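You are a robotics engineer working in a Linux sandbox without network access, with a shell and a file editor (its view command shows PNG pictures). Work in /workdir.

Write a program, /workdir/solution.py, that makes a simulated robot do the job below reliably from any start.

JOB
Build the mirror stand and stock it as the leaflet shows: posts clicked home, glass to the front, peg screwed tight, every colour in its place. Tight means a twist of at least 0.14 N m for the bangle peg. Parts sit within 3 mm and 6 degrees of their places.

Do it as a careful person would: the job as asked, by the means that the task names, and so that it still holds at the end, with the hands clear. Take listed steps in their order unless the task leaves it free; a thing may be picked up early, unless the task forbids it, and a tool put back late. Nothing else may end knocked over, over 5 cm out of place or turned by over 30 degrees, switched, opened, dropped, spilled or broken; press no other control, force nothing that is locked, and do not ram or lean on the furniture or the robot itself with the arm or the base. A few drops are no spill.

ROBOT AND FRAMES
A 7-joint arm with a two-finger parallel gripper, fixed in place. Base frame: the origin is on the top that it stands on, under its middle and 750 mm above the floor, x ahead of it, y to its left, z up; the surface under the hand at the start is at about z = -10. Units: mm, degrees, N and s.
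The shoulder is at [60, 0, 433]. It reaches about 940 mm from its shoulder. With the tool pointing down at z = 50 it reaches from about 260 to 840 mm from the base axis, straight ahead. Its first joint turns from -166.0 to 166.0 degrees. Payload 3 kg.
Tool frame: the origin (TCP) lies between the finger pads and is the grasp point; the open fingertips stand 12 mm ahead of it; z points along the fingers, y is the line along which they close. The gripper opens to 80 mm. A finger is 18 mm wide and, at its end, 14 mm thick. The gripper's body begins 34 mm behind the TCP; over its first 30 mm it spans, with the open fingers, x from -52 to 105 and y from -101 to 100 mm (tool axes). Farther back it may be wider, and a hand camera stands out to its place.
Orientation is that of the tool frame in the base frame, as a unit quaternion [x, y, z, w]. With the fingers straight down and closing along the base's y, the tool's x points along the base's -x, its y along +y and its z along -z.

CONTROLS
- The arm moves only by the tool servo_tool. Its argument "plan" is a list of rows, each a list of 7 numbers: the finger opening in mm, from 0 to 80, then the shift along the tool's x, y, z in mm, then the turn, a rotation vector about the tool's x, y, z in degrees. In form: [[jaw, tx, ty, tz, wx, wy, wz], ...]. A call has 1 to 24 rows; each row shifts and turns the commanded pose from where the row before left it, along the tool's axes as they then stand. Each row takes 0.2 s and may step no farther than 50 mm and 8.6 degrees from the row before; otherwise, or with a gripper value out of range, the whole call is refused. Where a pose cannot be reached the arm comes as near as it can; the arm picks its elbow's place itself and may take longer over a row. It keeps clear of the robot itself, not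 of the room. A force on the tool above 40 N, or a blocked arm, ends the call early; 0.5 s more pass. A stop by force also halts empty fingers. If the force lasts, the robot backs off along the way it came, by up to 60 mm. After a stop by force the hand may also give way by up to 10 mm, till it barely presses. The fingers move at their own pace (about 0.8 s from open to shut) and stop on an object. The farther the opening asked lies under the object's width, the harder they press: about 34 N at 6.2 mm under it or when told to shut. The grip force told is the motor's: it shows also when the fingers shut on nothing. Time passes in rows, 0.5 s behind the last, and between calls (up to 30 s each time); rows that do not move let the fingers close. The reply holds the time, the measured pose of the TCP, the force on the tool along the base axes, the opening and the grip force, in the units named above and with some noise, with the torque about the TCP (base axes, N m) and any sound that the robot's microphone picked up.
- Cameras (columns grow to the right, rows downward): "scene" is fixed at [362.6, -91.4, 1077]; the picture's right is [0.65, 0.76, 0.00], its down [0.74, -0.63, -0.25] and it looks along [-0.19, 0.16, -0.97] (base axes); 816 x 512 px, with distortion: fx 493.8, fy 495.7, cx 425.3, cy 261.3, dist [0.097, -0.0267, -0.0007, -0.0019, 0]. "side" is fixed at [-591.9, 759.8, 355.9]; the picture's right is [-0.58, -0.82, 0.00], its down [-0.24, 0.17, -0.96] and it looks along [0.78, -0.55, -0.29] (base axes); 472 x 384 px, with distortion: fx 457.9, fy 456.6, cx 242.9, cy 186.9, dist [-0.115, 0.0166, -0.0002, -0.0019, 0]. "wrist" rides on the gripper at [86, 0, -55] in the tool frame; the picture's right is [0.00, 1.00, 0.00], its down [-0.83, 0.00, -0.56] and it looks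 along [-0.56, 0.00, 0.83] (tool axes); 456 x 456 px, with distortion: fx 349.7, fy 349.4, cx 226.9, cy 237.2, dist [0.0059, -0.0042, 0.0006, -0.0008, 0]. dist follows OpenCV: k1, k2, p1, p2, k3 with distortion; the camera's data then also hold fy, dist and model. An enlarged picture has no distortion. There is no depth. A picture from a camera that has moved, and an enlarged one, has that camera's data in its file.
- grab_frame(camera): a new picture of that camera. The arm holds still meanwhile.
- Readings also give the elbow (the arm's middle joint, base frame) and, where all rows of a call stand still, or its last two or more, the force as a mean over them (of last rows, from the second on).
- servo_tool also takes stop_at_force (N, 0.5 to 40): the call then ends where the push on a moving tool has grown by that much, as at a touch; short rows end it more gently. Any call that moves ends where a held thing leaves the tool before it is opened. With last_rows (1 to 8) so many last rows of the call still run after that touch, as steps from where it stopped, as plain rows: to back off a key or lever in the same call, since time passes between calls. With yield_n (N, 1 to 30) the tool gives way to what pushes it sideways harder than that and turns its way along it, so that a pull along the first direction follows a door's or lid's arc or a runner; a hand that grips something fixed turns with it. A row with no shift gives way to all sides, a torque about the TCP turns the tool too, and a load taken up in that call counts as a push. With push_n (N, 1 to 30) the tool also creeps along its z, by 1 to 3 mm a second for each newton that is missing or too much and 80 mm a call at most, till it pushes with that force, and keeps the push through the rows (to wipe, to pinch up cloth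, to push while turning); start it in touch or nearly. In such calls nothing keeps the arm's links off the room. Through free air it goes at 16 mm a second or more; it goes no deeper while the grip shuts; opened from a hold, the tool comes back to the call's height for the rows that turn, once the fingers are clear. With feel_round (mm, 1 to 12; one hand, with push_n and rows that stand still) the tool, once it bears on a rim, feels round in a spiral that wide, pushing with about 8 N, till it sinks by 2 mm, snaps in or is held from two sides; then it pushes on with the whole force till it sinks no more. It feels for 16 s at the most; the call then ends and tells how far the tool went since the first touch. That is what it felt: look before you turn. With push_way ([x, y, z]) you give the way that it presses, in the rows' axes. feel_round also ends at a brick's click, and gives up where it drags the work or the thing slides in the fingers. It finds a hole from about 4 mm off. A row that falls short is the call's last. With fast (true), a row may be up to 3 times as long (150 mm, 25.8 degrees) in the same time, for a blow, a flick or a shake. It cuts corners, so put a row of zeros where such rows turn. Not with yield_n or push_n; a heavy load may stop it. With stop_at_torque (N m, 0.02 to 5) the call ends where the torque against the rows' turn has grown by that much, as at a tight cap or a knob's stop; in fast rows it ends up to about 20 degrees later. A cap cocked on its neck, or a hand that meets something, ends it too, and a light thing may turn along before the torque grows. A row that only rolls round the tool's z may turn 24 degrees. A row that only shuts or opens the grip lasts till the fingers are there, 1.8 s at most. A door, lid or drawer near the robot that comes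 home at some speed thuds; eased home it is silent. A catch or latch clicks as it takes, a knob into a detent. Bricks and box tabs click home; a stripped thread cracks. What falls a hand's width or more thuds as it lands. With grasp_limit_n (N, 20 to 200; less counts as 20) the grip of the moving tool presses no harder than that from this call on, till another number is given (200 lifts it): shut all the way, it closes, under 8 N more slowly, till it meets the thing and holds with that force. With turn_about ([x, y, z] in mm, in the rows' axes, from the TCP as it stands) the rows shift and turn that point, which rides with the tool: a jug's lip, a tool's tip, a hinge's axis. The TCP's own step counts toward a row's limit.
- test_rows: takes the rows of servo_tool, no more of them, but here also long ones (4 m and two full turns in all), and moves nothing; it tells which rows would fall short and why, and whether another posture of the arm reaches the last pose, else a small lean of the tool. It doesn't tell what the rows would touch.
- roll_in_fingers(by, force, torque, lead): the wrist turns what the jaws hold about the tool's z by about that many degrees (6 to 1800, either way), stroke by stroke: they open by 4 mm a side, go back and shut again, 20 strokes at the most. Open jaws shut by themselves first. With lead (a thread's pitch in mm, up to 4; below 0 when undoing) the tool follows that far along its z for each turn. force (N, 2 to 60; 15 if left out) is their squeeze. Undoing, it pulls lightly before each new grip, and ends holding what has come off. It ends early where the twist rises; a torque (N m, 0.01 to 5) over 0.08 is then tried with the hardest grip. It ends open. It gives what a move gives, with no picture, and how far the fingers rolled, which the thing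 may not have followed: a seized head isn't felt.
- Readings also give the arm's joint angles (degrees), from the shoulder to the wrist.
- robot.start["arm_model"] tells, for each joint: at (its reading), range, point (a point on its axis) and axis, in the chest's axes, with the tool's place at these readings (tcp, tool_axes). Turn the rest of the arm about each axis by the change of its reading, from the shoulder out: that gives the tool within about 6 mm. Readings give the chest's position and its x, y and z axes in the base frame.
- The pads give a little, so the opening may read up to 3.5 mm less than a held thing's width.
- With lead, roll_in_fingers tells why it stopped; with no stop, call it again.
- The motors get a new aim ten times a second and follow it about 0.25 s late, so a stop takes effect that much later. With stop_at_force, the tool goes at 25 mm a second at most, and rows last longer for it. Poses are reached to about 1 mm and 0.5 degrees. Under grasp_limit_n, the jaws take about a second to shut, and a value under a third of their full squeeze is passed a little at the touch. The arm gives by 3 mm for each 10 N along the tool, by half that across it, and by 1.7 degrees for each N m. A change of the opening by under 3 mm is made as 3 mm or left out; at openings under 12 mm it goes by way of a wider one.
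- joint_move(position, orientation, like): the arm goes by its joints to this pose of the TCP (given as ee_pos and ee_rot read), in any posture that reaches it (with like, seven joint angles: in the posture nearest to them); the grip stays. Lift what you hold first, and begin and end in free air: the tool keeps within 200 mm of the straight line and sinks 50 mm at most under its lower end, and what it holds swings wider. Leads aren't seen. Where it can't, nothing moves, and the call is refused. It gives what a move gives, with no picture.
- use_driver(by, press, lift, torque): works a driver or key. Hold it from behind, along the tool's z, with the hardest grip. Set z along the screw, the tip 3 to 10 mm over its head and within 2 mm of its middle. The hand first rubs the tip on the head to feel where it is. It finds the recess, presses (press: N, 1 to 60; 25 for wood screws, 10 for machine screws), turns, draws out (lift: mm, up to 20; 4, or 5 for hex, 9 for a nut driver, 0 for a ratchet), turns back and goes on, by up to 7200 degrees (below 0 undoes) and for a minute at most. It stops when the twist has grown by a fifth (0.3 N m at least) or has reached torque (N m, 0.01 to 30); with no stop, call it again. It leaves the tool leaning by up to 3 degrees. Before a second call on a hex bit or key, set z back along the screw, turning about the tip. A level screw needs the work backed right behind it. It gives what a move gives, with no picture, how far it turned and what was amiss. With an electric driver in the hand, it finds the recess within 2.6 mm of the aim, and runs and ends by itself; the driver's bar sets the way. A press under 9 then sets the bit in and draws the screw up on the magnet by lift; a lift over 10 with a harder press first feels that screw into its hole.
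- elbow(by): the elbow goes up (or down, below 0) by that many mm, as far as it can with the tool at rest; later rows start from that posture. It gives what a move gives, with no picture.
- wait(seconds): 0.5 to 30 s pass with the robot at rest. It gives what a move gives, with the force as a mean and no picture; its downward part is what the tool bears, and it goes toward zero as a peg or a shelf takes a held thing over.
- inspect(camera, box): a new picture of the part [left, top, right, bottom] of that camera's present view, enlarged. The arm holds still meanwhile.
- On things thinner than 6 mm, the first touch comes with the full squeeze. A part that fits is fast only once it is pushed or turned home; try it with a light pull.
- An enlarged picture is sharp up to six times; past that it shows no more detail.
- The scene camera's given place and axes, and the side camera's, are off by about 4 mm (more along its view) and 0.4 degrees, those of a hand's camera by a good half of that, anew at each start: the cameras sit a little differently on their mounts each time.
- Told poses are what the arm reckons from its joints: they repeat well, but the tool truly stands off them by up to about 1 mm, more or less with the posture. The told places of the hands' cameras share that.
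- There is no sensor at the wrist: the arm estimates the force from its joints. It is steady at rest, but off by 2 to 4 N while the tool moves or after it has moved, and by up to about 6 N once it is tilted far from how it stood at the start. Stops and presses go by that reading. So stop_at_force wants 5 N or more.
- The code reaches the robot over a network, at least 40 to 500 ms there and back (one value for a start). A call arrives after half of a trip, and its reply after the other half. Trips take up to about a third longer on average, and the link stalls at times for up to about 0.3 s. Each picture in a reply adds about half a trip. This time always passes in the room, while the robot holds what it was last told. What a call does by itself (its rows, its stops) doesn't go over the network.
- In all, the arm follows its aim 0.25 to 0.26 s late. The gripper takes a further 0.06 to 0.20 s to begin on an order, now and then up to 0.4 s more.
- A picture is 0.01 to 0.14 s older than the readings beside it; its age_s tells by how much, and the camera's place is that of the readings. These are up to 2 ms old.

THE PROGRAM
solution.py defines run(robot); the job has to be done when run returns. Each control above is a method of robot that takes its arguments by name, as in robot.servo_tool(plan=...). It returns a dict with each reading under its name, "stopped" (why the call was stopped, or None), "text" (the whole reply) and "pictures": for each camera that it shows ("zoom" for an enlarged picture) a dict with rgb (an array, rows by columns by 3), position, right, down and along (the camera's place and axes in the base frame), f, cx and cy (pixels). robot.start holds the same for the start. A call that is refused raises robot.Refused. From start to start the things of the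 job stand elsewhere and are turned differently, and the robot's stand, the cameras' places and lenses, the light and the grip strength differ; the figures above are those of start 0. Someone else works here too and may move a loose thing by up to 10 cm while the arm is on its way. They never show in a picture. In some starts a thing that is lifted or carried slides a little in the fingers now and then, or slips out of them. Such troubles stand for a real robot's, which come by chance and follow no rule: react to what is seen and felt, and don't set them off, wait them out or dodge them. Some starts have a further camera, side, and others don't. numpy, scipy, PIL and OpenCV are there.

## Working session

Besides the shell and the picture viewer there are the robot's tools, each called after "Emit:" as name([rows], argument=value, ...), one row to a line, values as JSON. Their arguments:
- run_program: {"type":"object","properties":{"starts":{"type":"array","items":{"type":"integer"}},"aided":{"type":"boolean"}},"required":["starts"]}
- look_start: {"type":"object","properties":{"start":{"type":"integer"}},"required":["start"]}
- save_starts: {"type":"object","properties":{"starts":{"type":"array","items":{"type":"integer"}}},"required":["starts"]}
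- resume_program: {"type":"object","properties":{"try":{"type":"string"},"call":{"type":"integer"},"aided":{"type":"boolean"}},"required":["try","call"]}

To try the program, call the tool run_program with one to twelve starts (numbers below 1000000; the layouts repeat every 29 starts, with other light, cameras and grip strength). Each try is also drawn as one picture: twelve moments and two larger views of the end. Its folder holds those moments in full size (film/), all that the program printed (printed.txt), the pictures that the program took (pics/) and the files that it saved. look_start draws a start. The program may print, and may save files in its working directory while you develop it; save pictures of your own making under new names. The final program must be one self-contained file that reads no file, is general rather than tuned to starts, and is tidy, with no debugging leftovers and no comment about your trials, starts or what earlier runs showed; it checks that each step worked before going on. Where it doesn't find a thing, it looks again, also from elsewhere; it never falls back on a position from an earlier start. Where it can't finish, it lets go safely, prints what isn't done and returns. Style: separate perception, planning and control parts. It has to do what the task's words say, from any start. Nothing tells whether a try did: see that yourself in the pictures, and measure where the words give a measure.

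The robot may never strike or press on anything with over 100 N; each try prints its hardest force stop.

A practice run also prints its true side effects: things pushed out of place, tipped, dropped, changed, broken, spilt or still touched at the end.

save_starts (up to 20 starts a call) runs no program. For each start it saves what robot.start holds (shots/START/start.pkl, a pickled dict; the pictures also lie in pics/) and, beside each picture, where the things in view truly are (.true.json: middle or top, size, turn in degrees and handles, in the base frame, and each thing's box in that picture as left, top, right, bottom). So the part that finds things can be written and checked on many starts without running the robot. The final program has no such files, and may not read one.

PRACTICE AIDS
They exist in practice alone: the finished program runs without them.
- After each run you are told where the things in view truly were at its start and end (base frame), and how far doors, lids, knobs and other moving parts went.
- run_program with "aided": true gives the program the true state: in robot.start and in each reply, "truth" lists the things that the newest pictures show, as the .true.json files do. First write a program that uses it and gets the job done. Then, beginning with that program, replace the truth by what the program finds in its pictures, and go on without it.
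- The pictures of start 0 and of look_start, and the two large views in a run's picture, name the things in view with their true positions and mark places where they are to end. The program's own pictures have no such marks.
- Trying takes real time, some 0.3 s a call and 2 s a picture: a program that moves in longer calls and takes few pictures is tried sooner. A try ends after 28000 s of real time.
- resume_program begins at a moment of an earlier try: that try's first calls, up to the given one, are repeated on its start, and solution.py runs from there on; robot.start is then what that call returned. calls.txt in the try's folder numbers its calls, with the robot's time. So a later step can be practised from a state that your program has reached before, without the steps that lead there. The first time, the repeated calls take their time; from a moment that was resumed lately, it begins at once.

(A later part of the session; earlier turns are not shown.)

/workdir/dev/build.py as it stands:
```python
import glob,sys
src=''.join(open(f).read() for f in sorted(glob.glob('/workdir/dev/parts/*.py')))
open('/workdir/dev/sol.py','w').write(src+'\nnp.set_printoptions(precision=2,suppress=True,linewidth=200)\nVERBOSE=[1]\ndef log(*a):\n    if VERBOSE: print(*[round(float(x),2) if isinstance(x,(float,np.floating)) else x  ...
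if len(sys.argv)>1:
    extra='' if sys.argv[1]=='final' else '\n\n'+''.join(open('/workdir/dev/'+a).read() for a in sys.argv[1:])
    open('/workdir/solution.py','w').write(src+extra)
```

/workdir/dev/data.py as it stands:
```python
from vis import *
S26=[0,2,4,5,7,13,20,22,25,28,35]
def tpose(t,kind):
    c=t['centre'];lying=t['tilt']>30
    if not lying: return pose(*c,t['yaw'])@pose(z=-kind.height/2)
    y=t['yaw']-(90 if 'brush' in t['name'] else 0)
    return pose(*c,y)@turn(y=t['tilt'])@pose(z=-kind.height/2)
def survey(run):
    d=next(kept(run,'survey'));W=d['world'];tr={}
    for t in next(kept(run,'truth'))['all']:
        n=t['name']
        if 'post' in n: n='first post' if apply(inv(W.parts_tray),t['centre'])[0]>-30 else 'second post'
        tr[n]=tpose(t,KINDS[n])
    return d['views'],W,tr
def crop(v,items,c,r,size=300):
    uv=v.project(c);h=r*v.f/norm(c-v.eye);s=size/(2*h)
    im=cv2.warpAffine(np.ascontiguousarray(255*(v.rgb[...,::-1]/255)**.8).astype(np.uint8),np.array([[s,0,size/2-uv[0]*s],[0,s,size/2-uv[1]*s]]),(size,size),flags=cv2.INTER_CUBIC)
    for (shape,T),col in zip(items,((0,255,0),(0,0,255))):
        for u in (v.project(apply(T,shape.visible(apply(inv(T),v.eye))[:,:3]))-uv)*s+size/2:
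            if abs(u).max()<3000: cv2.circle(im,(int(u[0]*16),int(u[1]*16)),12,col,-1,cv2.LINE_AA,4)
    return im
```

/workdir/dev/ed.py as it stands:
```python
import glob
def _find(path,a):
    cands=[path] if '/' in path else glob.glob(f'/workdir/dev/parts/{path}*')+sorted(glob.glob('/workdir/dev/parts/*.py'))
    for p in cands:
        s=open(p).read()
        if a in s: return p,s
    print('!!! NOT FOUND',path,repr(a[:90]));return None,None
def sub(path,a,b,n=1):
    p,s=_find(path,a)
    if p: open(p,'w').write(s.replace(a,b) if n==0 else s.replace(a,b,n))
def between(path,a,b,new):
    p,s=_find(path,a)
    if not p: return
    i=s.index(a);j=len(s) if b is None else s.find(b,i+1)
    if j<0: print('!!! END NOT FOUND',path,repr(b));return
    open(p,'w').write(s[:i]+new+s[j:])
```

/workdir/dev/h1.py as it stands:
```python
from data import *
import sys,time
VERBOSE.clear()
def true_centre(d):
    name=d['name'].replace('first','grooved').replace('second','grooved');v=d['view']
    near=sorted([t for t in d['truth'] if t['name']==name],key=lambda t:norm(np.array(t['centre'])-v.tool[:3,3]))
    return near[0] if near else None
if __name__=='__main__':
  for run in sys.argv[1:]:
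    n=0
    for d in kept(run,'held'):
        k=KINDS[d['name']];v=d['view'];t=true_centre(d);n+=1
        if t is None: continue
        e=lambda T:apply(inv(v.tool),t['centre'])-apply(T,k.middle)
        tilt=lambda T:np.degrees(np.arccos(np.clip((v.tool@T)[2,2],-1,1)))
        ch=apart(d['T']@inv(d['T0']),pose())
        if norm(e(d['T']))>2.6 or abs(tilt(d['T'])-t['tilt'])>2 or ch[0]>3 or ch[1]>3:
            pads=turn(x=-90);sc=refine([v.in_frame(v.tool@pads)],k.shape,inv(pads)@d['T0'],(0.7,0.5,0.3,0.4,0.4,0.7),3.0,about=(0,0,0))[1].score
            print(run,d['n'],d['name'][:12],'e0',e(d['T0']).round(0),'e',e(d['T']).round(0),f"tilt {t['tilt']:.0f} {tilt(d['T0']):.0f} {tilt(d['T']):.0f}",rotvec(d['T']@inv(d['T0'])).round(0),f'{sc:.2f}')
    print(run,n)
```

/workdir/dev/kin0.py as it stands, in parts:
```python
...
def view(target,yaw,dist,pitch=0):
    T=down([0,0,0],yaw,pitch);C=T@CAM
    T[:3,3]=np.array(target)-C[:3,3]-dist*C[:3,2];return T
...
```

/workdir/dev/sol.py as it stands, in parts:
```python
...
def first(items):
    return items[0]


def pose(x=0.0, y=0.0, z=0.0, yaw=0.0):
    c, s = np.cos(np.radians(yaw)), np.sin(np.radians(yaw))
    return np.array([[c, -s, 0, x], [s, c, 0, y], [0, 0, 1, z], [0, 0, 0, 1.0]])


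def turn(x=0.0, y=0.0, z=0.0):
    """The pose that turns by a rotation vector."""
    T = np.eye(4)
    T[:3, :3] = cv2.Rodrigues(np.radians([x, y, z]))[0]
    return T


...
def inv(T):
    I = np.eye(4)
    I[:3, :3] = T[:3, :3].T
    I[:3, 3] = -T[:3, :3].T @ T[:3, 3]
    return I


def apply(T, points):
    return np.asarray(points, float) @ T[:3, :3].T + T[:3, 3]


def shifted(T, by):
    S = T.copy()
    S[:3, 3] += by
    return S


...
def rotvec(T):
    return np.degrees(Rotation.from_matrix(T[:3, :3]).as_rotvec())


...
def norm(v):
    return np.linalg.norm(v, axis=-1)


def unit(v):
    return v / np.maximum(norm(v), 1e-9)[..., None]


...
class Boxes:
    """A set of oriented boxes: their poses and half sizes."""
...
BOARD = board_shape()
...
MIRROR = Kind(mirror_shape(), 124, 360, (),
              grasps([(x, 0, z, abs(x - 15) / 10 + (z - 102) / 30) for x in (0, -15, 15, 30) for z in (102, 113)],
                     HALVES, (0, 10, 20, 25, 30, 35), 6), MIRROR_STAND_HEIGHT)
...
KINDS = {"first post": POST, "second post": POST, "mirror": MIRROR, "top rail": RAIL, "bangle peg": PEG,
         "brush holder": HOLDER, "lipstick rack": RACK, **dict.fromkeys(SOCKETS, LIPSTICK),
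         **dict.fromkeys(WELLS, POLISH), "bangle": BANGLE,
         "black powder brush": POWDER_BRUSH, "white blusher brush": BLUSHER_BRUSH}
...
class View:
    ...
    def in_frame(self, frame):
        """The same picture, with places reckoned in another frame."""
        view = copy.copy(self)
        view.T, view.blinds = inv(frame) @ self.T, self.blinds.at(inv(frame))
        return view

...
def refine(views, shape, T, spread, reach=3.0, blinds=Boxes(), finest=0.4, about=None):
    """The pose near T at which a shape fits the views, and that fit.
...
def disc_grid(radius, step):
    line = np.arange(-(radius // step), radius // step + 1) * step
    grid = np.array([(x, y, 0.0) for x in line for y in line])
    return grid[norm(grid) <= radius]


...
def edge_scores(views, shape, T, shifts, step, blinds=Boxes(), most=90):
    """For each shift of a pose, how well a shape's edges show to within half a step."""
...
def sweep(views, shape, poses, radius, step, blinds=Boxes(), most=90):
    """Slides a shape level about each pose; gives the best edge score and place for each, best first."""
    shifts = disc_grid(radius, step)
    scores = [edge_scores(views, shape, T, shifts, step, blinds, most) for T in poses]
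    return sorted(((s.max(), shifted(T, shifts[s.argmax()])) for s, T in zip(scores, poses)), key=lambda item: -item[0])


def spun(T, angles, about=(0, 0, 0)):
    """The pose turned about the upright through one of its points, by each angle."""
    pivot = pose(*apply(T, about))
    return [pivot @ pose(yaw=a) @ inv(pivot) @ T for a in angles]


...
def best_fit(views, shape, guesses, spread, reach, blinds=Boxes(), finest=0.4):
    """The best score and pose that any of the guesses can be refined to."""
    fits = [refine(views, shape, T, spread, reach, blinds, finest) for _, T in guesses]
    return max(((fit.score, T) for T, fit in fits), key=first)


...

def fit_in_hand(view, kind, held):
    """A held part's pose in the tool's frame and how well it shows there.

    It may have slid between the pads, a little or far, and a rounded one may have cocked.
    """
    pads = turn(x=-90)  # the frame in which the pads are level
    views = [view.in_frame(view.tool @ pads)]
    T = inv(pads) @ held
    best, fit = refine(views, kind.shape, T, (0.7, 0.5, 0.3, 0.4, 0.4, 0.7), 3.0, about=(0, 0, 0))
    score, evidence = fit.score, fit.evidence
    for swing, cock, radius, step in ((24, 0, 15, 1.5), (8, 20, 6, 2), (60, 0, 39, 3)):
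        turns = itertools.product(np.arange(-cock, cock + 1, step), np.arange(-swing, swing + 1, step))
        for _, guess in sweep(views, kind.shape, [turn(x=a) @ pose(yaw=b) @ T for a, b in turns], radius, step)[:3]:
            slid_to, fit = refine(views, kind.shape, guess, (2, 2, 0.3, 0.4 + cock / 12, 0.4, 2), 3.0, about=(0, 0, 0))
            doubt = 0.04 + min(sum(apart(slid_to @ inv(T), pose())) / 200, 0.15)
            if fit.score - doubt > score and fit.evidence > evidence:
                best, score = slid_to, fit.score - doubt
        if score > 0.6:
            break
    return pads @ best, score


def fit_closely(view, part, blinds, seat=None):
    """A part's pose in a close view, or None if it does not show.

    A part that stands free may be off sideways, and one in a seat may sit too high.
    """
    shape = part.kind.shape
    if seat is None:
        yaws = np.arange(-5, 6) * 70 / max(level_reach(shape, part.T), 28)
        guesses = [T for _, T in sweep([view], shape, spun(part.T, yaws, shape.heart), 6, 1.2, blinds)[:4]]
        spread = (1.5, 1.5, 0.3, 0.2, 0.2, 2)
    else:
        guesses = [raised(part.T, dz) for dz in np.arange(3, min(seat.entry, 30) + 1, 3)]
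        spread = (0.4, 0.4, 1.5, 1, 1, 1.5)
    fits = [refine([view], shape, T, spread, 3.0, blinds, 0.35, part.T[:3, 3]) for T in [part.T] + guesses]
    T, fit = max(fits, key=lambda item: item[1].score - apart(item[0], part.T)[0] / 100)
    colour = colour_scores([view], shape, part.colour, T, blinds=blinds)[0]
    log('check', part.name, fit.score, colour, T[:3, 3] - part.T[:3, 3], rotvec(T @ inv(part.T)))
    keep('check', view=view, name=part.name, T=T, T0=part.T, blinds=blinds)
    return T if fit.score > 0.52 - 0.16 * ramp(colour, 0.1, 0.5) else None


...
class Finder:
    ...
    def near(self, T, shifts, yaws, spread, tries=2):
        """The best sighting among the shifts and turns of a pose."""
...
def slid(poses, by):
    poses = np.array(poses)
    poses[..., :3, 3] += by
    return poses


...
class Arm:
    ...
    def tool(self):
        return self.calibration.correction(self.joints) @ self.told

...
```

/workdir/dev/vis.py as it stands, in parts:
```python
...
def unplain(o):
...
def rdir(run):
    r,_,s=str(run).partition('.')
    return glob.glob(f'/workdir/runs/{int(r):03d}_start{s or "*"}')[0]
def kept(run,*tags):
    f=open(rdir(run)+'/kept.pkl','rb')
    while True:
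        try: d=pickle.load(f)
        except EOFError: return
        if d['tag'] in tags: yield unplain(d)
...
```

```bash
cd /workdir/dev && cat parts/52_plan2.py
```

```text
HOVER = 18.0  # height over a seat's entry at which a part is clear of it
BACK = 60.0  # the hand comes and goes this far in a straight line


class Station:
    """A grasp on a part at some place: the tool's pose, posture and opening, and where the empty hand is clear."""

    def __init__(self, grasp, tool, height, opening, way, q, cost):
        self.grasp, self.tool, self.height, self.opening, self.q, self.cost = grasp, tool, height, opening, q, cost
        self.clear = shifted(tool, way * BACK)


def slid(poses, by):
    poses = np.array(poses)
    poses[..., :3, 3] += by
    return poses


def swept_clearance(moving, poses, by, fixed, enough=3.0):
    stops = np.concatenate([slid(poses, by * t) for t in (0.12, 0.3, 0.52, 0.76, 1)])
    return box_clearance(moving, stops, fixed, enough).reshape(5, -1).min(0)


def finger_room(tools, width, seat, taking, own, others, fixtures):
    """For each tool pose the best height over the seat and finger opening, with a cost."""
    best = np.tile([np.inf, 0, 0], (len(tools), 1))
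    spares = (9, 6, 4, 2.8) if taking else (5, 2.8)
    openings = [min(80, max(14, width + 2 * spare)) for spare in spares]
    fit = [box_clearance(finger_boxes(opening), tools, own, 2.0) > 0.2 for opening in openings]
    for height in np.unique(np.append(np.arange(0, seat.sink, 2.0), seat.sink)):
        at = slid(tools, UP * height)
        palm = np.zeros(len(at))
        hopeful = best[:, 0] > height / 12 + 0.15
        palm[hopeful] = box_clearance(PALM, at[hopeful], others, 12.0)
        for spare, opening, fits in zip(spares, openings, fit):
            cost = 1.5 * ramp(palm, 12, 2) ** 2 + height / 12 + (6 / spare ** 2 if taking else 0.3 / spare)
            k = np.flatnonzero((palm > 2) & fits & (cost < best[:, 0]))
            fingers = finger_boxes(opening, width)
            gap, fixed = (box_clearance(fingers, at[k], boxes, 5.0) for boxes in (others, fixtures))
            cost = cost[k] + 0.8 * ramp(gap, 4, 0.5) ** 2 + ramp(fixed - gap, 0, 3)
            better = (gap > 0.5) & (cost < best[k, 0])
            best[k[better]] = np.column_stack([cost[better], np.tile((height, opening), (better.sum(), 1))])
    return best.T


def free_ways(tools, hand, own, others):
    """For each tool pose a direction in which the hand gets clear; NaN where there is none."""
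    ways = np.full((len(tools), 3), np.nan)
    for up in (0, 1, 100, -0.3):
        k = np.flatnonzero(np.isnan(ways[:, 0]))
        way = unit(up * UP - tools[k, :3, 2])
        free = ((swept_clearance(hand, tools[k], way * BACK, others) > 0.5)
                & (swept_clearance(hand, tools[k], way * BACK, own) > -0.5))
        ways[k[free]] = way[free]
    return ways


def stations(world, part, seat, options, taking):
    """The grasps with which a part can be taken from a seat, or let go there."""
    obstacles = world.obstacles(part)
    others = (obstacles + STAND).within(seat.T[:3, 3], 400)
    own = part.kind.shape.boxes.at(seat.T)
    found = []
    if swept_clearance(own, [pose()], UP * (seat.entry + HOVER), STAND)[0] < 2:
        return found
    if part.T is None:  # it is in the hand, so the fingers are known to fit it
        own = own.grown(-1.9)
    for width in {g.width for g in options}:
        group = np.array([g for g in options if g.width == width])
        tools = np.array([seat.T @ g.T for g in group])
        k = (tools[:, 2, 2] < 0.15) & (abs(tools[:, 2, 1]) < 0.4)
        group, tools = group[k], tools[k]
        costs, heights, openings = finger_room(tools, width, seat, taking, own, others, world.fixtures() + STAND)
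        for opening in np.unique(openings[np.isfinite(costs)]):
            k = np.flatnonzero(np.isfinite(costs) & (openings == opening))
            at, rise = slid(tools[k], UP * heights[k, None]), UP * (seat.entry + HOVER - heights[k, None])
            ways = free_ways(at, PALM + finger_boxes(opening), own, others)
            free = ~np.isnan(ways[:, 0]) & (swept_clearance(PALM + finger_boxes(width), at, rise, others) > 0.5)
            if free.any():
                k, at, rise, ways = k[free], at[free], rise[free], ways[free]
                q, extra = postures_through(at, (ways * BACK, rise), obstacles)
                extra += costs[k] + 3 * abs(at[:, 2, 1]) + [g.cost / 2 + world.mistrust(T) for g, T in zip(group[k], at)]
                found += [Station(*row) for row in zip(group[k], at, heights[k], openings[k], ways, q, extra)
                          if np.isfinite(row[-1])]
    return found


def postures_through(tools, shifts, obstacles):
    """Postures at the tool poses from which the arm can also go by each of the shifts, and their costs."""
    ends = [tools] + [slid(tools, by) for by in shifts]
    best, cost = np.full((len(tools), 7), np.nan), np.full(len(tools), np.inf)
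    k = np.arange(len(tools))
    for lead in ends:
        seed, least = postures(lead[k], obstacles)
        k, seed, least = k[np.isfinite(least)], seed[np.isfinite(least)], least[np.isfinite(least)]
        if len(k):
            qs = [solve_joints(end[k], seed) for end in ends]
            trial = np.max([least] + [np.where(arm_clearance(q, obstacles) > 5, posture_cost(q), np.inf) for q in qs], 0)
            better = trial < cost[k]
            best[k[better]], cost[k[better]] = qs[0][better], trial[better]
            k = k[trial > least + 1]
        if not len(k):
            break
    return best, cost


def cheapest_pair(takes, gives):
    cheapest = {s.grasp.family: s for s in sorted(gives, key=lambda s: -s.cost)}
    pairs = [(a.cost + cheapest[a.grasp.family].cost, a, cheapest[a.grasp.family])
             for a in takes if a.grasp.family in cheapest]
    return min(pairs, key=first, default=(np.inf, None, None))


def related(kind, found):
    families = {s.grasp.family for s in found}
    return [g for g in kind.grasps if g.family in families]


def present_seat(world, part, T):
    """The seat that a part at T has to be lifted out of."""
    return Seat(T, world.depth_in_seat(part, T) or part.kind.stand * (T[2, 2] > 0.9))


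def free_places(world, part, attitudes, near):
    """Seats on the table, tray or board where a part has room, handiest first."""
    places = [world.parts_tray @ pose(x, y) for x in (-70, 0, 70) for y in (-48, 0, 48)]
    places += [world.board @ pose(x, y, -BOARD_THICKNESS) for x in range(-550, 551, 100) for y in (-125, -215, -305)]
    places += [world.board @ pose(x, y) for x, y in ((-50, 12), (10, 12), (135, 20), (-140, 48), (0, 30))]
    places = np.array([T @ A for T in places for A in attitudes])
    room = box_clearance(part.kind.shape.boxes, slid(places, 12 * UP), world.obstacles(part) + STAND)
    level = box_clearance(part.kind.shape.boxes.grown(1.0), slid(places, 3.5 * UP), world.fixtures())
    places = sorted(places[(room > 9) & (level > 0) & world.over_table(places[:, :3, 3])],
                    key=lambda T: abs(norm(T[:2, 3] - SHOULDER[:2]) - 430) + 0.3 * apart(T, near)[0])
    return [Seat(T, 0.0, 1.0) for T in places]


def resting_places(world, part, near):
    """Seats where a part can be stood upright in order to take it anew."""
    if part.name in BRUSH_STANDS:
        seats = [Seat(world.stock_tray @ pose(*xy), BRUSH_STAND_HEIGHT, 14.0) for xy in BRUSH_STANDS.values()]
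        taken = [p.T[:3, 3] for p in world.parts.values() if p is not part and p.T is not None]
        return [seat for seat in seats if norm(np.array(taken) - seat.T[:3, 3]).min() > 15]
    if part.kind.stand:
        return []
    return free_places(world, part, [pose(yaw=a) for a in ((0,) if part.kind.round else (0, 45, 90, 135))], near)[:12]


DETOUR = 5.0  # the cost of setting a part down on its way


def plan_transfer(world, part, T, seat, gives):
    """How to take a part at T, and where to let go: at its seat, or first upright at a resting place."""
    kind = part.kind
    takes = stations(world, part, present_seat(world, part, T), kind.grasps, True)
    best = (*cheapest_pair(takes, gives), seat)
    if takes and gives:
        least = DETOUR + min(s.cost for s in takes) + min(s.cost for s in gives)
        for rest in resting_places(world, part, T) if best[0] > least + 1.5 else ():
            cost, take, give = cheapest_pair(takes, stations(world, part, rest, related(kind, takes), False))
            if cost + DETOUR < best[0]:
                cost += DETOUR + cheapest_pair(stations(world, part, rest, related(kind, gives), True), gives)[0]
                best = min(best, (cost, take, give, rest), key=first)
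            if best[0] < least + 2.5:
                break
    return best, takes


def roll_range(tool, q, obstacles):
    """How far the hand is free to roll back and forth about its axis."""
    hand, limits = PALM + finger_boxes(56), []
    for angles in np.outer((-1, 1), np.arange(0, 121, 5.0)):
        free = box_clearance(hand, [tool @ pose(yaw=a) for a in angles], obstacles + STAND, 8.0) > 6
        free &= (q[6] + angles > JOINT_RANGE[6, 0] + 5) & (q[6] + angles < JOINT_RANGE[6, 1] - 5)
        limits.append(angles[max(np.cumprod(free).sum() - 1, 0)])
    return limits


def giving_stations(world, part, seat, options):
    """The stations at a seat; at a thread the hand has to stand along it and have room for its strokes."""
    if not seat.threaded:
        return stations(world, part, seat, options, False)
    found = stations(world, part, seat, [g for g in options if g.lean < 3 and norm(g.T[:2, 3]) < 3], False)
    obstacles = world.obstacles(part).within(seat.T[:3, 3], 300)
    for station in found:
        station.cost += 100 / max(np.ptp(roll_range(station.tool, station.q, obstacles)), 1)
    return found


def plan_release(world, part, grasp, seat):
    """The best station at which a part can be let go as it is held, or None."""
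    options = [Grasp(pose(yaw=a) @ grasp.T, grasp.width) for a in part.kind.turns]
    return min(giving_stations(world, part, seat, options), key=lambda station: station.cost, default=None)


def plan_move(world, part, seat):
    """The next move that brings a part toward its seat: (cost, station to take, station to give, seat)."""
    gives = giving_stations(world, part, seat, part.kind.grasps)
    best, takes = plan_transfer(world, part, part.T, seat, gives)
    if takes and gives and best[0] > 3 * DETOUR and part.T[2, 2] < 0.5:
        lying = shifted(part.T, -part.middle)
        lying = raised(lying, -part.kind.shape.edges.at(lying).points[:, 2].min())
        for rest in free_places(world, part, [pose(yaw=a) @ lying for a in range(0, 360, 60)], part.T)[:18]:
            cost, take, give = cheapest_pair(takes, stations(world, part, rest, related(part.kind, takes), False))
            if cost + DETOUR < best[0]:
                cost += DETOUR + plan_transfer(world, part, rest.T, seat, gives)[0][0]
                if cost < best[0]:
                    return cost, take, give, rest
    return best


ROOMY = 18.0  # the gap kept on the way from place to place
ABOVE_LOOSE_THINGS = 140.0  # and the height over the table


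def joint_line(a, b, step=3.0):
    return np.linspace(a, b, 2 + int(abs(b - a).max() / step))


def exits(q, each_gap):
    """Paths that lead from a posture up into free air, each with a cost; the plainest ones come first."""
    tool = arm_frames(q)[0, 7]
    out = unit((tool[:3, 3] - SHOULDER) * (1, 1, 0))
    side, back = np.cross(UP, out), -tool[:3, 2]
    least = np.minimum(4.0, each_gap(q) - 0.7)
    lengths = np.append([7, 14], np.arange(25.0, 330, 20))
    ways = [UP, UP + back, UP + 0.4 * out, UP - out, UP + side, UP - side, back, UP + out, UP - 3 * out,
            UP + 3 * side, UP - 3 * side, UP + 3 * out]
    for n, (lean, way) in enumerate(itertools.product((0, 0.15, -0.15), ways)):
        tools = np.array([turn(*side * lean * d) @ tool for d in lengths])
        tools[:, :3, 3] = tool[:3, 3] + unit(way) * lengths[:, None]
        path = np.vstack([q, solve_joints(tools, q)])
        gaps = each_gap(path)
        reached = np.cumprod((gaps > least).all(0) & (abs(np.diff(path, axis=0, prepend=q[None])).max(1) < 30))
        gap = gaps.min(0)
        found = [(lengths[k - 1] + 10 * n, path[:k + 1]) for k in (4, 6, 8, 11, 14, 18) if reached[k] and gap[k] > ROOMY]
        if n == 0 and gap[0] > ROOMY:
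            found.insert(0, (0.0, path[:1]))
        for cost, path in found[::-2]:
            heading = yaw_of(shifted(arm_frames(path[-1])[0, 7], -SHOULDER), 3)
            high = np.array([np.clip(heading, -150, 110), -12, 0, 128, 0, 64, path[-1, 6]])
            onward = joint_line(path[-1], high)
            if each_gap(onward).min() > ROOMY:
                found.append((cost + 400, np.vstack([path, onward])))
        yield found


def wander(ups, downs, gaps):
    """Lets two sets of paths grow toward random postures till two of them join; None if they do not."""
    random, sides = np.random.default_rng(0), (ups, downs)
    ends = np.array([ups[0][0], downs[0][0]])
    least = min(10, gaps(ups[-1][-1])[0] - 0.7, gaps(downs[-1][-1])[0] - 0.7)

    def grow(paths, toward):
        path = min(paths, key=lambda path: norm(path[-1] - toward))
        line = joint_line(path[-1], toward, 1.5)
        free = np.cumprod(gaps(line) > least).sum()
        paths.append(np.vstack([path, line if free == len(line) else line[:2 * free // 3]]))
        return free == len(line)

    for n in range(300):
        between = random.uniform(*np.sort(ends, 0)) - (0, 25, 0, 15, 0, -20, 0)
        grow(sides[n % 2], np.clip(between + random.normal(0, 25, 7), *(JOINT_RANGE + (8, -8)).T))
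        if grow(sides[1 - n % 2], sides[n % 2][-1][-1]):
            return np.vstack([ups[-1], downs[-1][::-1]])
    return None


def plan_path(world, start, goal, hand, load):
    """Joint angles from one posture to another that keep the arm, the hand and its load clear of everything."""
    obstacles = world.obstacles()
    corners = (hand + load).corners()

    def each_gap(path):
        tools = arm_frames(np.nan_to_num(path))[:, 7]
        pairs = itertools.product((hand, load), (obstacles, STAND + TRUNK))
        return np.array([box_clearance(moving, tools, fixed) for moving, fixed in pairs] + [arm_clearance(path, obstacles)])

    def gaps(path):
        return each_gap(path).min(0)

    def passable(path):
        tools = arm_frames(path)[:, 7]
        if norm(apply(tools[0], corners) - apply(tools[-1], corners)).max() < 40 and len(path) < 8:
            gap = gaps(path)
            return gap.min() > min(10, gap[0] - 1, gap[-1] - 1)
        lowest = (tools[:, 2, :3] @ corners.T + tools[:, 2, 3:]).min()
        return lowest > world.table + ABOVE_LOOSE_THINGS and gaps(path[::4]).min() > ROOMY and gaps(path).min() > ROOMY

    if passable(joint_line(start, goal)):
        return joint_line(start, goal)
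    ups, downs = [], []
    for new_ups, new_downs in zip(exits(start, each_gap), exits(goal, each_gap)):
        pairs = [*itertools.product(new_ups, downs + new_downs), *itertools.product(ups, new_downs)]
        for (_, up), (_, down) in sorted(pairs, key=lambda pair: pair[0][0] + pair[1][0]):
            across = joint_line(up[-1], down[-1])
            if passable(across):
                return np.vstack([up, across, down[::-1]])
        ups, downs = ups + new_ups, downs + new_downs
    return wander([path for _, path in ups] or [start[None]], [path for _, path in downs] or [goal[None]], gaps)


def comes_through(world, q, tools, planned):
    """Whether the arm, led by its tool alone, stays clear and ends in a posture about as good as the planned one."""
    path = [q]
    for tool in tools:
        path.append(solve_joints(tool[None], path[-1])[0])
    gaps = arm_clearance(np.array(path), world.obstacles())
    return gaps.min() > min(3, gaps[0] - 1) and posture_cost(path[-1]) < posture_cost(planned) + 1.2


def legs(world, path, load):
    """Splits a path into short swings by the joints and stretches where it is too tight for those."""
    tools = arm_frames(path)[:, 7]
    roomy = box_clearance(load, tools, world.obstacles() + STAND + TRUNK) > ROOMY

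    def swings(a, b):
        share = np.append(0, np.cumsum(norm(np.diff(path[a:b + 1], axis=0))))[:, None]
        straight = arm_frames(path[a] + share / max(share[-1, 0], 1e-9) * (path[b] - path[a]))[:, 7]
        stray = abs((straight - tools[a:b + 1]) * (100, 100, 100, 1)).max()
        return roomy[a:b + 1].all() and stray < 6 and abs(path[b] - path[a]).max() < 42

    a = 0
    while a < len(path) - 1:
        b, swing = a + 1, swings(a, a + 1)
        while b < len(path) - 1 and (swings(a, b + 1) if swing else not swings(b, b + 1)):
            b += 1
        yield path[a:b + 1], swing
        a = b


def plan_view(world, now, points, distance, earlier=(), slant=20.0, load=Boxes(), ignore=()):
    """A posture from which the wrist camera sees the points, unlike the earlier camera poses."""
    target = points.mean(0)
    obstacles = world.obstacles()
    options = [(tilt, d, pose(*target, yaw) @ DOWN @ turn(y=34 - tilt) @ CAMERA @ pose(z=-d))
               for yaw in range(0, 360, 20) for tilt in (-15, 0, 15, 30, 42) for d in distance * np.array([1, 1.3])]
    cameras = np.array([C for _, _, C in options])
    cameras[:, :3, 3] = target - cameras[:, :3, 2] * np.array([d for _, d, _ in options])[:, None]
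    tools = cameras @ inv(CAMERA)
    q, cost = postures(tools, obstacles, 25.0)
    cost[box_clearance(PALM + finger_boxes(80) + load, tools, obstacles + STAND, 40.0) < 35] = np.inf
    cost += [abs(tilt - slant) / 25 + 3 * (d / distance - 1) for tilt, d, _ in options]
    blinds = world.obstacles(*ignore).grown(-1.0) + STAND + TRUNK
    for k in np.flatnonzero(np.isfinite(cost)):
        cost[k] += 5 * blinds.hide(points, cameras[k, :3, 3]).mean() + abs(q[k] - now).max() / 150 + world.mistrust(tools[k])
        cost[k] += sum(3 * ramp(norm(rotvec(inv(C) @ cameras[k])), 80, 0)
                       + 2 * ramp(angle_between(C[:3, 2], cameras[k, :3, 2]), 30, 0) for C in earlier)
    return q[cost.argmin()] if np.isfinite(cost.min()) else None
```

```bash
cd /workdir/dev && cat parts/60_control.py; sed -n '/^def edge_scores/,/^def level_reach/p' parts/30_view.py | head -50
```

```text
# ======================================================================= control


class Setback(Exception):
    """A step did not work out; the job may try it again."""


class Moved(Setback):
    """A thing is not where the plan has it."""


class Arm:
    """The robot's controls in terms of poses, with its latest readings."""

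    def __init__(self, robot):
        self.robot, self.reading = robot, robot.start
        self.lenses = robot.start["pictures"]
        self.jaw = 80.0
        self.calibration, self.cast = Calibration(), None
        self.sounds = ""
        self.aim = self.told  # the commanded pose, from which the rows go on

    def call(self, control, **arguments):
        try:
            reply = getattr(self.robot, control)(**arguments)
        except self.robot.Refused as refusal:
            raise Setback(f"{control} was refused: {refusal}") from refusal
        if "ee_pos" in reply:
            self.reading = reply
        self.sounds += str(reply.get("heard", ""))
        return reply

    @property
    def told(self):
        T = pose(*self.reading["ee_pos"])
        T[:3, :3] = Rotation.from_quat(self.reading["ee_rot"]).as_matrix()
        return T

    @property
    def tool(self):
        return self.calibration.correction(self.joints) @ self.told

    @property
    def joints(self):
        return np.array(self.reading["joint angles"], float)

    @property
    def width(self):
        return self.reading["grip_width"]

    @property
    def force(self):
        return np.array(self.reading.get("mean force", self.reading["force"]), float)

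    def rows(self, poses):
        steps = [inv(a) @ b for a, b in zip(poses, poses[1:])]
        return [[float(v) for v in (self.jaw, *S[:3, 3], *rotvec(S))] for S in steps]

    def reaches(self, poses):
        """Whether the tool can be led through the poses from the present posture."""
        some = np.array(poses)[np.linspace(0, len(poses) - 1, min(len(poses), 24)).astype(int)]
        some = inv(self.calibration.correction(self.joints)) @ some
        reply = self.call("test_rows", plan=self.rows([self.aim, *some]))
        return "row" not in str(reply.get("would fall short", ""))

    def move(self, *poses, step=40.0, settle=0, **options):
        """Moves the tool in straight lines, after some rows at rest; tells whether something stopped it."""
        points = [self.aim] * (1 + settle)
        for goal in inv(self.calibration.correction(self.joints)) @ np.array(poses):
            n = 1 + int(max(np.divide(apart(points[-1], goal), (step, 8.0))))
            points += [blend(points[-1], goal, k / n) for k in range(1, n + 1)]
        for k in range(0, len(points) - 1, 24):
            part = points[k:k + 25]
            stopped = self.call("servo_tool", plan=self.rows(part), **options)["stopped"]
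            self.aim = part[-1]
            if stopped:
                passed = [blend(a, b, t) for a, b in zip(part, part[1:]) for t in np.linspace(0, 1, 200 // len(part))]
                self.aim = min(passed, key=lambda T: np.hypot(*apart(T, self.told)))
            if "measured" in str(stopped) or max(np.divide(apart(self.aim, self.told), (5.0, 1.5))) > 1:
                log('offset', self.told[:3, 3] - self.aim[:3, 3], rotvec(inv(self.aim) @ self.told))
                self.aim = self.told
            self.aim = shifted(self.aim, (self.told - self.aim)[:3, 3] / 2)  # half of a miss is taken to be lasting
            if stopped:
                return True
        return False

    def nudge(self, by, **options):
        return self.move(shifted(self.calibration.correction(self.joints) @ self.aim, by), **options)

    def set_jaw(self, opening, **options):
        self.jaw = float(opening)
        self.call("servo_tool", plan=[[self.jaw, 0, 0, 0, 0, 0, 0]] * 3, **options)

    def take_posture(self, q):
        """Goes to a posture by the joints; tells whether the robot agreed to."""
        T = arm_frames(q)[0, 7]
        try:
            reply = self.call("joint_move", position=T[:3, 3].tolist(),
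                              orientation=Rotation.from_matrix(T[:3, :3]).as_quat().tolist(), like=q.tolist())
        except Setback:
            return False
        self.aim = self.told
        if reply["stopped"]:
            raise Setback("the arm was stopped on its way")
        return True

    def swing(self, path):
        """Goes along a straight joint path by the joints, in shorter swings where the robot refuses."""
        if self.take_posture(path[-1]):
            return
        if len(path) < 3:
            self.follow(path)
        else:
            self.swing(path[:len(path) // 2 + 1])
            self.swing(path[len(path) // 2:])

    def follow(self, path):
        """Leads the tool along a joint path."""
        tools = arm_frames(path + self.calibration.bias)[:, 7]
        marks = [0]
        for k in range(1, len(path) - 1):
            if max(np.divide(apart(tools[marks[-1]], tools[k + 1]), (44, 8))) > 1:
                marks.append(k)
        if self.move(*tools[marks[1:] + [-1]], step=48.0):
            raise Setback("the arm was stopped on its way")

    def look(self, points, margin=8.0):
        """An enlarged wrist picture of some points and a margin round them."""
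        lens = self.lenses["wrist"]
        size = lens["rgb"].shape[0]
        p = apply(inv(self.tool @ self.calibration.camera), points)
        depth = np.maximum(p[:, 2:], 20)
        uv, pad = (lens["cx"], lens["cy"]) + lens["f"] * p[:, :2] / depth, lens["f"] * margin / depth
        low, high = np.clip((uv - pad).min(0), 0, size), np.clip((uv + pad).max(0), 0, size)
        side = int(np.clip((high - low).max(), size / 5, size))
        left, top = (int(v) for v in np.clip((low + high - side) / 2, 0, size - side))
        reply = self.call("inspect", camera="wrist", box=[left, top, left + side, top + side])
        view = View(reply["pictures"]["zoom"], self.joints, self.cast)
        self.calibration.place(view)
        view.blinds = finger_boxes(self.width).grown(0.5).at(view.tool) + STAND + TRUNK
        return view

    def overview(self, camera):
        """A camera's whole view."""
        height, width = self.lenses[camera]["rgb"].shape[:2]
        return View(self.call("inspect", camera=camera, box=[0, 0, width, height])["pictures"]["zoom"])
def edge_scores(views, shape, T, shifts, step, blinds=Boxes(), most=90):
    """For each shift of a pose, how well a shape's edges show to within half a step."""
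    total, weight = np.zeros(len(shifts)), np.zeros(len(shifts))
    for view in views:
        rows = shape.visible(apply(inv(T), view.eye))
        rows = rows[np.linspace(0, len(rows) - 1, min(most, len(rows))).astype(int)]
        points = apply(T, rows[:, :3])
        shown = ~(blinds + view.blinds).hide(points, view.eye)
        if not shown.any():
            continue
        scale = view.f / norm(points.mean(0) - view.eye)
        along = view.project(points + rows[:, 3:6] @ T[:3, :3].T) - view.project(points)
        direction = np.rint(np.arctan2(along[:, 1], along[:, 0]) * 8 / np.pi + 4).astype(int) % 8
        length = norm(along) / max(norm(along).sum(), 1e-6)
        uv = view.pixels(apply(inv(view.T), points) + (shifts @ view.T[:3, :3])[:, None])
        counts = view.inside(uv) * shown * length
        u, v = np.moveaxis(np.clip(uv + 0.5, 0, view.size - 1).astype(int), 2, 0)
        total += (view.edge_map(min(0.5 * step * scale, 20))[direction, v, u] * counts).sum(1) / 255
        weight += counts.sum(1)
    return total / (weight + 0.15)


def sweep(views, shape, poses, radius, step, blinds=Boxes(), most=90):
    """Slides a shape level about each pose; gives the best edge score and place for each, best first."""
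    shifts = disc_grid(radius, step)
    scores = [edge_scores(views, shape, T, shifts, step, blinds, most) for T in poses]
    return sorted(((s.max(), shifted(T, shifts[s.argmax()])) for s, T in zip(scores, poses)), key=lambda item: -item[0])


def spun(T, angles, about=(0, 0, 0)):
    """The pose turned about the upright through one of its points, by each angle."""
    pivot = pose(*apply(T, about))
    return [pivot @ pose(yaw=a) @ inv(pivot) @ T for a in angles]


def level_reach(shape, T):
```

```bash
cd /workdir/dev && cat > h2.py <<'EOF'
from h1 import *
R=[]
for run in '27.10 27.2 27.3 27.8 27.17 27.7 30.0 30.12 30.13 30.20 30.36 32.0 32.20 32.25 32.28 32.36 32.42 38.0 38.4 38.19 38.20 38.25 38.28'.split():
    f=open(rdir(run)+'/kept.pkl','rb');last=None
    while True:
        try: d=pickle.load(f)
        except EOFError: break
        if d['tag']=='held':
            d['run']=run;d['first']=last!='held';R.append(d)
        if d['tag'] in('held','check'): last=d['tag']
pickle.dump(R,open('/tmp/held.pkl','wb'));print(len(R),sum(d['first'] for d in R))
pads=turn(x=-90)
for d in R:
    if d['name']=='mirror' and d['first']:
        d=unplain(d);v=d['view'];k=MIRROR;t=true_centre(d);g=-v.tool[2,:3]
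        sc=[refine([v.in_frame(v.tool@pads)],k.shape,inv(pads)@shifted(d['T0'],g*s),(0.7,0.5,0.3,0.4,0.4,0.7),3.0,about=(0,0,0))[1].score for s in range(0,25,3)]
        print(d['run'],d['n'],(apply(inv(v.tool),t['centre'])-apply(d['T0'],k.middle)).round(0),np.array(sc))
EOF
python3 h2.py
```

```text
347 300
27.10 125 [-0.  0. -0.] [0.88 0.86 0.77 0.67 0.55 0.49 0.45 0.41 0.33]
27.2 117 [ 1. -0. -0.] [0.82 0.82 0.73 0.67 0.59 0.54 0.51 0.43 0.41]
27.3 108 [ 1.  1. -1.] [0.87 0.79 0.73 0.69 0.63 0.55 0.52 0.52 0.5 ]
27.8 116 [ 0.  1. -1.] [0.75 0.71 0.68 0.67 0.63 0.58 0.51 0.47 0.43]
27.17 114 [-0. -0. -1.] [0.85 0.79 0.67 0.59 0.51 0.5  0.45 0.38 0.35]
27.7 140 [ 2.  0. -1.] [0.82 0.75 0.7  0.66 0.63 0.57 0.53 0.48 0.4 ]
30.0 136 [ 0. -0. -0.] [0.82 0.79 0.7  0.67 0.64 0.53 0.47 0.43 0.38]
30.12 143 [ 0.  0. -0.] [0.85 0.77 0.7  0.66 0.61 0.55 0.49 0.46 0.43]
30.13 128 [-0.  0.  0.] [0.82 0.8  0.72 0.7  0.62 0.54 0.53 0.5  0.43]
30.20 113 [-1.  0. -0.] [0.84 0.77 0.62 0.65 0.62 0.54 0.52 0.49 0.45]
30.36 168 [ 0.  0. -0.] [0.84 0.72 0.72 0.64 0.55 0.54 0.52 0.47 0.51]
32.0 143 [ 1. -0. -0.] [0.82 0.8  0.81 0.68 0.65 0.54 0.47 0.45 0.41]
32.20 145 [ 1. -0. 18.] [0.55 0.55 0.56 0.6  0.66 0.7  0.72 0.77 0.69]
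32.25 146 [ 1.  0. -0.] [0.85 0.79 0.61 0.57 0.54 0.53 0.51 0.49 0.45]
32.28 138 [ 1.  1. -0.] [0.83 0.81 0.73 0.72 0.67 0.65 0.59 0.53 0.48]
32.36 199 [ 1.  0. -0.] [0.85 0.77 0.74 0.65 0.58 0.54 0.53 0.5  0.51]
32.42 138 [-0. -1. -0.] [0.85 0.78 0.63 0.62 0.56 0.55 0.53 0.52 0.46]
38.0 164 [ 1. -0. 17.] [0.49 0.55 0.54 0.57 0.61 0.73 0.73 0.65 0.62]
38.4 148 [ 2.  0. -0.] [0.85 0.84 0.78 0.66 0.63 0.56 0.55 0.52 0.48]
38.19 175 [-0.  1.  1.] [0.85 0.76 0.64 0.65 0.62 0.57 0.55 0.52 0.5 ]
38.20 158 [-1.  1.  0.] [0.85 0.83 0.67 0.65 0.64 0.58 0.52 0.5  0.46]
38.25 167 [ 1. -0. -0.] [0.85 0.79 0.65 0.6  0.55 0.53 0.5  0.49 0.47]
38.28 164 [ 1.  0. -0.] [0.83 0.82 0.73 0.72 0.68 0.66 0.59 0.5  0.44]
```

```bash
cd /workdir/dev && python3 - <<'EOF'
from ed import *
between('30','def fit_in_hand','def fit_closely','''def fit_in_hand(view, kind, held):
    """A held part's pose in the tool's frame and how well it shows there.

    Its weight may have drawn it down between the pads or swung it round; only if neither fits
    is it taken to have been pushed aside, or to have cocked.
    """
    pads = turn(x=-90)  # the frame in which the pads are level
    views, shape = [view.in_frame(view.tool @ pads)], kind.shape
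    T = inv(pads) @ held
    sags = np.outer(np.arange(0, 26, 2.5), unit((view.tool @ pads)[2, :3] * (-1, -1, 0)))

    def swung(most, step, shifts, cock=0):
        turns = itertools.product(np.arange(-cock, cock + 1, step), np.arange(-most, most + 1, step))
        return sweep(views, shape, [turn(x=a) @ pose(yaw=b) @ T for a, b in turns], shifts, step)[:3]

    def guesses():
        firm, loose = (0.7, 0.6, 0.3, 0.4, 0.4, 0.7), (2, 2, 0.3, 0.4, 0.4, 2)
        yield 0.0, firm, [T]
        yield 0.03, firm, slid([T] * (len(sags) - 1), sags[1:])
        yield 0.05, (0.7, 0.6, 0.3, 0.4, 0.4, 2), swung(24, 2, sags)
        if score < 0.6:
            yield 0.1, loose, swung(24, 1.5, disc_grid(15, 1.5)) + swung(60, 3, disc_grid(39, 3))
        if score < 0.6 and kind.round:
            yield 0.1, (2, 2, 0.3, 2, 0.4, 2), swung(8, 2, disc_grid(6, 2), 20)

    best, score, evidence = T, 0.0, 0.0
    for doubt, spread, poses in guesses():
        for guess in poses:
            found, fit = refine(views, shape, guess, spread, 3.0, about=(0, 0, 0))
            if fit.score - doubt > score and fit.evidence > evidence:
                best, score, evidence = found, fit.score - doubt, evidence or 0.7 * fit.evidence
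    return pads @ best, score


''')
between('30','def sweep(','def spun(','''def sweep(views, shape, poses, shifts, step, blinds=Boxes(), most=90):
    """Each of the poses shifted to where a shape's edges show best, the best of them first."""
    scores = np.array([edge_scores(views, shape, T, shifts, step, blinds, most) for T in poses])
    return [shifted(poses[k], shifts[scores[k].argmax()]) for k in np.argsort(-scores.max(1), kind="stable")]


''')
EOF
grep -n "sweep(" parts/*.py; grep -n "^def slid\b\|^def shifted" -A5 parts/*.py
```

```text
parts/30_view.py:277:def sweep(views, shape, poses, shifts, step, blinds=Boxes(), most=90):
parts/30_view.py:322:        score, T = best_fit([view], BOARD, sweep([view], BOARD, guesses, 36, 4)[:3], (4, 4, 4, 1, 1, 2), 7, finest=0.3)
parts/30_view.py:328:        near = sweep([view], FINGER_MARKS, [raised(inv(CAMERA), dz) for dz in range(-8, 9, 2)], 9, 0.5)
parts/30_view.py:364:        return sweep(views, shape, [turn(x=a) @ pose(yaw=b) @ T for a, b in turns], shifts, step)[:3]
parts/30_view.py:393:        guesses = [T for _, T in sweep([view], shape, spun(part.T, yaws, shape.heart), 6, 1.2, blinds)[:4]]
parts/30_view.py:411:    guesses = sweep(views, shape, spun(world.board, np.arange(-angle, angle + 0.1, step / 2.5)), radius, step, blinds, 200)
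parts/10_geom.py:57:def shifted(T, by):
parts/10_geom.py-58-    S = T.copy()
parts/10_geom.py-59-    S[:3, 3] += by
parts/10_geom.py-60-    return S
parts/10_geom.py-61-
parts/10_geom.py-62-
--
parts/52_plan2.py:15:def slid(poses, by):
parts/52_plan2.py-16-    poses = np.array(poses)
parts/52_plan2.py-17-    poses[..., :3, 3] += by
parts/52_plan2.py-18-    return poses
parts/52_plan2.py-19-
parts/52_plan2.py-20-
```

```bash
cd /workdir/dev && sed -n '/^def level_reach/,/^def fit_in_hand/p' parts/30_view.py
```

```text
def level_reach(shape, T):
    """How far a shape reaches sideways from its heart."""
    return norm((shape.edges.points - shape.heart) @ T[:2, :3].T).max()


def best_fit(views, shape, guesses, spread, reach, blinds=Boxes(), finest=0.4):
    """The best score and pose that any of the guesses can be refined to."""
    fits = [refine(views, shape, T, spread, reach, blinds, finest) for _, T in guesses]
    return max(((fit.score, T) for T, fit in fits), key=first)


class Calibration:
    """How the wrist camera sits on its mount, and by how much the joints are off their readings."""

    SPREAD = np.array([2.5] * 3 + [0.3] * 3 + [0.12] * 7)

    def __init__(self, x=np.zeros(13)):
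        self.camera, self.bias = CAMERA @ twist(x[:6]), x[6:]

    def correction(self, joints):
        told, true = arm_frames([joints, joints + self.bias])[:, 7]
        return true @ inv(told)

    def place(self, view):
        view.tool = self.correction(view.joints) @ view.told @ inv(CAMERA)
        view.T = view.tool @ self.camera


def calibrate(board_views, finger_views, rough):
    """The calibration and the board's pose that explain views of the board and of the open fingers."""
    boards, fingers = [], []
    guesses = [raised(T, dz) for T in spun(rough, np.arange(-4.5, 5, 1.5)) for dz in (-12, -6, 0, 6, 12)]
    for view in board_views:
        score, T = best_fit([view], BOARD, sweep([view], BOARD, guesses, 36, 4)[:3], (4, 4, 4, 1, 1, 2), 7, finest=0.3)
        log('board view', score)
        if score > 0.6:
            boards.append((view, view.project(apply(T, BOARD.edges.points[::20]))))
    for view in finger_views:
        view = view.in_frame(view.T)
        near = sweep([view], FINGER_MARKS, [raised(inv(CAMERA), dz) for dz in range(-8, 9, 2)], 9, 0.5)
        score, T = best_fit([view], FINGER_MARKS, near[:3], (1, 1, 2, 0.3, 0.3, 0.3), 1, finest=0.15)
        log('finger view', score)
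        if score > 0.55:
            fingers.append((view, view.project(apply(T, FINGER_MARKS.edges.points[::8]))))
    if len(boards) < 4 or len(fingers) < 2:
        return None, rough

    def misses(x):
        trial, board, off = Calibration(x[:13]), rough @ pose(*x[13:]), [x[:13] / Calibration.SPREAD]
        for view, uv in boards:
            trial.place(view)
            off.append((view.project(apply(board, BOARD.edges.points[::20])) - uv)[view.inside(uv)].ravel() / 1.5)
        for view, uv in fingers:
            marks = apply(inv(trial.camera), FINGER_MARKS.edges.points[::8])
            off.append((view.pixels(marks) - uv)[view.inside(uv)].ravel() / 4)
        return np.concatenate(off)

    x = optimize.least_squares(misses, np.zeros(17)).x
    log('calibration', x, np.sqrt((misses(x) ** 2).mean()))
    return Calibration(x[:13]), rough @ pose(*x[13:])


def fit_in_hand(view, kind, held):
```

```bash
cd /workdir/dev && python3 - <<'EOF'
from ed import *
sub('30','finest) for _, T in guesses]','finest) for T in guesses]')
sub('30','''        score, T = best_fit([view], BOARD, sweep([view], BOARD, guesses, 36, 4)[:3], (4, 4, 4, 1, 1, 2), 7, finest=0.3)''','''        near = sweep([view], BOARD, guesses, disc_grid(36, 4), 4)
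        score, T = best_fit([view], BOARD, near[:3], (4, 4, 4, 1, 1, 2), 7, finest=0.3)''')
sub('30','for dz in range(-8, 9, 2)], 9, 0.5)','for dz in range(-8, 9, 2)], disc_grid(9, 0.5), 0.5)')
sub('30','guesses = [T for _, T in sweep([view], shape, spun(part.T, yaws, shape.heart), 6, 1.2, blinds)[:4]]','guesses = sweep([view], shape, spun(part.T, yaws, shape.heart), disc_grid(6, 1.2), 1.2, blinds)[:4]')
sub('30','''    guesses = sweep(views, shape, spun(world.board, np.arange(-angle, angle + 0.1, step / 2.5)), radius, step, blinds, 200)
    for _, guess in guesses[:3]:''','''    guesses = spun(world.board, np.arange(-angle, angle + 0.1, step / 2.5))
    for guess in sweep(views, shape, guesses, disc_grid(radius, step), step, blinds, 200)[:3]:''')
between('52','def slid(poses','def swept_clearance','')
sub('10','''def shifted(T, by):
    S = T.copy()
    S[:3, 3] += by
''','''def shifted(T, by):
    S = np.array(T)
    S[..., :3, 3] += by
''')
EOF
sed -i 's/\bslid(/shifted(/g' parts/*.py; python3 build.py
cat > h3.py <<'EOF'
from h1 import *
R=[d for d in pickle.load(open('/tmp/held.pkl','rb')) if d['first']][int(sys.argv[1])::2]
t0=time.time();low=[]
for d in R:
    d=unplain(d);v=d['view'];k=KINDS[d['name']];t=true_centre(d)
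    if t is None or t['tilt']>170: continue
    T,sc=fit_in_hand(v,k,d['T0'])
    e=lambda T:apply(inv(v.tool),t['centre'])-apply(T,k.middle)
    tilt=lambda T:np.degrees(np.arccos(np.clip((v.tool@T)[2,2],-1,1)))
    if norm(e(T))>2.3 or abs(tilt(T)-t['tilt'])>1.8 or norm(e(d['T0']))>3 or abs(tilt(d['T0'])-t['tilt'])>2:
        print(d['run'],d['n'],d['name'][:9],'e0',e(d['T0']).round().astype(int),'e',e(T).round().astype(int),f"tilt {t['tilt']:.0f} {tilt(d['T0']):.0f} {tilt(T):.0f}",rotvec(T@inv(d['T0'])).round().astype(int),f'{sc:.2f}')
print((time.time()-t0)/len(R))
EOF
export OMP_NUM_THREADS=1 OPENBLAS_NUM_THREADS=1; python3 h3.py 0 > /tmp/a.txt 2>&1 & python3 h3.py 1 > /tmp/b.txt 2>&1; wait; sort -k3 /tmp/a.txt /tmp/b.txt
```

```text
0.37749799887339275
0.387741969426473
32.36 717 bangle e0 [ 0 -1  7] e [-1  0  0] tilt 0 0 1 [0 0 0] 0.68
27.8 198 bangle pe e0 [0 1 4] e [ 0  1 -1] tilt 90 89 90 [0 1 0] 0.81
38.19 708 black pow e0 [ 0 -1  1] e [-2  0 -1] tilt 4 0 1 [0 0 1] 0.76
30.13 509 black pow e0 [-2 -9 -1] e [ 0  0 -1] tilt 11 0 11 [11  0  0] 0.72
38.4 687 black pow e0 [2 1 0] e [2 1 0] tilt 85 84 85 [0 0 0] 0.88
30.20 402 brush hol e0 [ 17   0 -12] e [ 0  0 -1] tilt 46 2 46 [ 0 44  0] 0.72
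30.20 499 brush hol e0 [ 4 -1  1] e [ 2 -1  0] tilt 3 0 3 [0 3 0] 0.82
30.20 358 brush hol e0 [-16   0 -10] e [ 0  0 -3] tilt 43 1 38 [  0 -39   0] 0.77
32.36 134 first pos e0 [ 1  0 14] e [1 0 0] tilt 0 0 0 [0 0 0] 0.79
32.20 337 lipstick  e0 [1 0 5] e [1 0 0] tilt 0 0 0 [0 0 0] 0.78
38.0 164 mirror e0 [ 1  0 17] e [0 0 2] tilt 0 0 0 [0 0 0] 0.70
32.20 145 mirror e0 [ 1  0 18] e [ 0  0 -2] tilt 1 0 0 [0 0 0] 0.75
38.19 443 orange li e0 [-1  0  0] e [1 0 0] tilt 3 0 2 [ 0 -2  0] 0.81
38.20 603 orange li e0 [2 0 1] e [0 1 0] tilt 4 0 4 [0 3 0] 0.72
38.19 467 purple li e0 [-1  1  3] e [2 1 0] tilt 4 0 4 [ 0 -4  0] 0.75
27.8 495 purple li e0 [-2  0  1] e [2 0 0] tilt 4 0 3 [ 0 -3  0] 0.76
38.25 387 red lipst e0 [2 0 0] e [ 3  0 -1] tilt 0 0 1 [0 1 0] 0.78
38.0 134 second po e0 [ 0 -1 15] e [ 0 -1 -1] tilt 1 0 1 [0 1 0] 0.79
32.0 174 top rail e0 [ 0 -1  3] e [ 0 -1  3] tilt 5 1 3 [0 2 0] 0.80
32.20 686 white blu e0 [ 0  4 -1] e [ 0  2 -1] tilt 3 1 2 [-2  0  0] 0.61
27.3 543 white blu e0 [-2  0  1] e [-3  0  1] tilt 1 0 0 [0 0 0] 0.72
32.36 607 yellow na e0 [ 0  1 -1] e [ 2  1 -2] tilt 0 0 6 [ 0 -6  0] 0.76
38.19 505 yellow na e0 [ 0  1 -1] e [ 2  1 -2] tilt 1 1 4 [ 0 -5  0] 0.74
32.42 462 yellow na e0 [-1  0  0] e [ 1  0 -1] tilt 0 0 6 [ 0 -5  0] 0.71
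38.25 507 yellow na e0 [-1  0  0] e [ 1  0 -1] tilt 0 0 6 [-1 -6  0] 0.69
27.2 497 yellow na e0 [-1  0  0] e [ 1  1 -1] tilt 0 0 5 [ 0 -6  0] 0.71
27.3 396 yellow na e0 [-2  0  1] e [ 0  0 -1] tilt 1 0 6 [ 0 -6  0] 0.74
27.2 646 yellow na e0 [-2  0  1] e [0 1 0] tilt 0 0 6 [ 0 -6  0] 0.64
30.13 422 yellow na e0 [-2  0  2] e [-2  0  1] tilt 0 0 0 [0 0 0] 0.73
27.8 556 yellow na e0 [-2  1  0] e [-2  1  0] tilt 0 0 0 [0 0 0] 0.65
38.20 926 yellow na e0 [-2  1  1] e [ 1  1 -1] tilt 0 0 6 [ 0 -6  0] 0.74
38.20 682 yellow na e0 [-2  1  1] e [ 1  1 -1] tilt 0 0 8 [ 0 -7  0] 0.70
27.8 665 yellow na e0 [-2  1  1] e [-3  1  1] tilt 0 0 0 [0 0 0] 0.73
27.8 536 yellow na e0 [-3 -1  2] e [ 0  0 -1] tilt 0 0 7 [ 0 -7  0] 0.63
```

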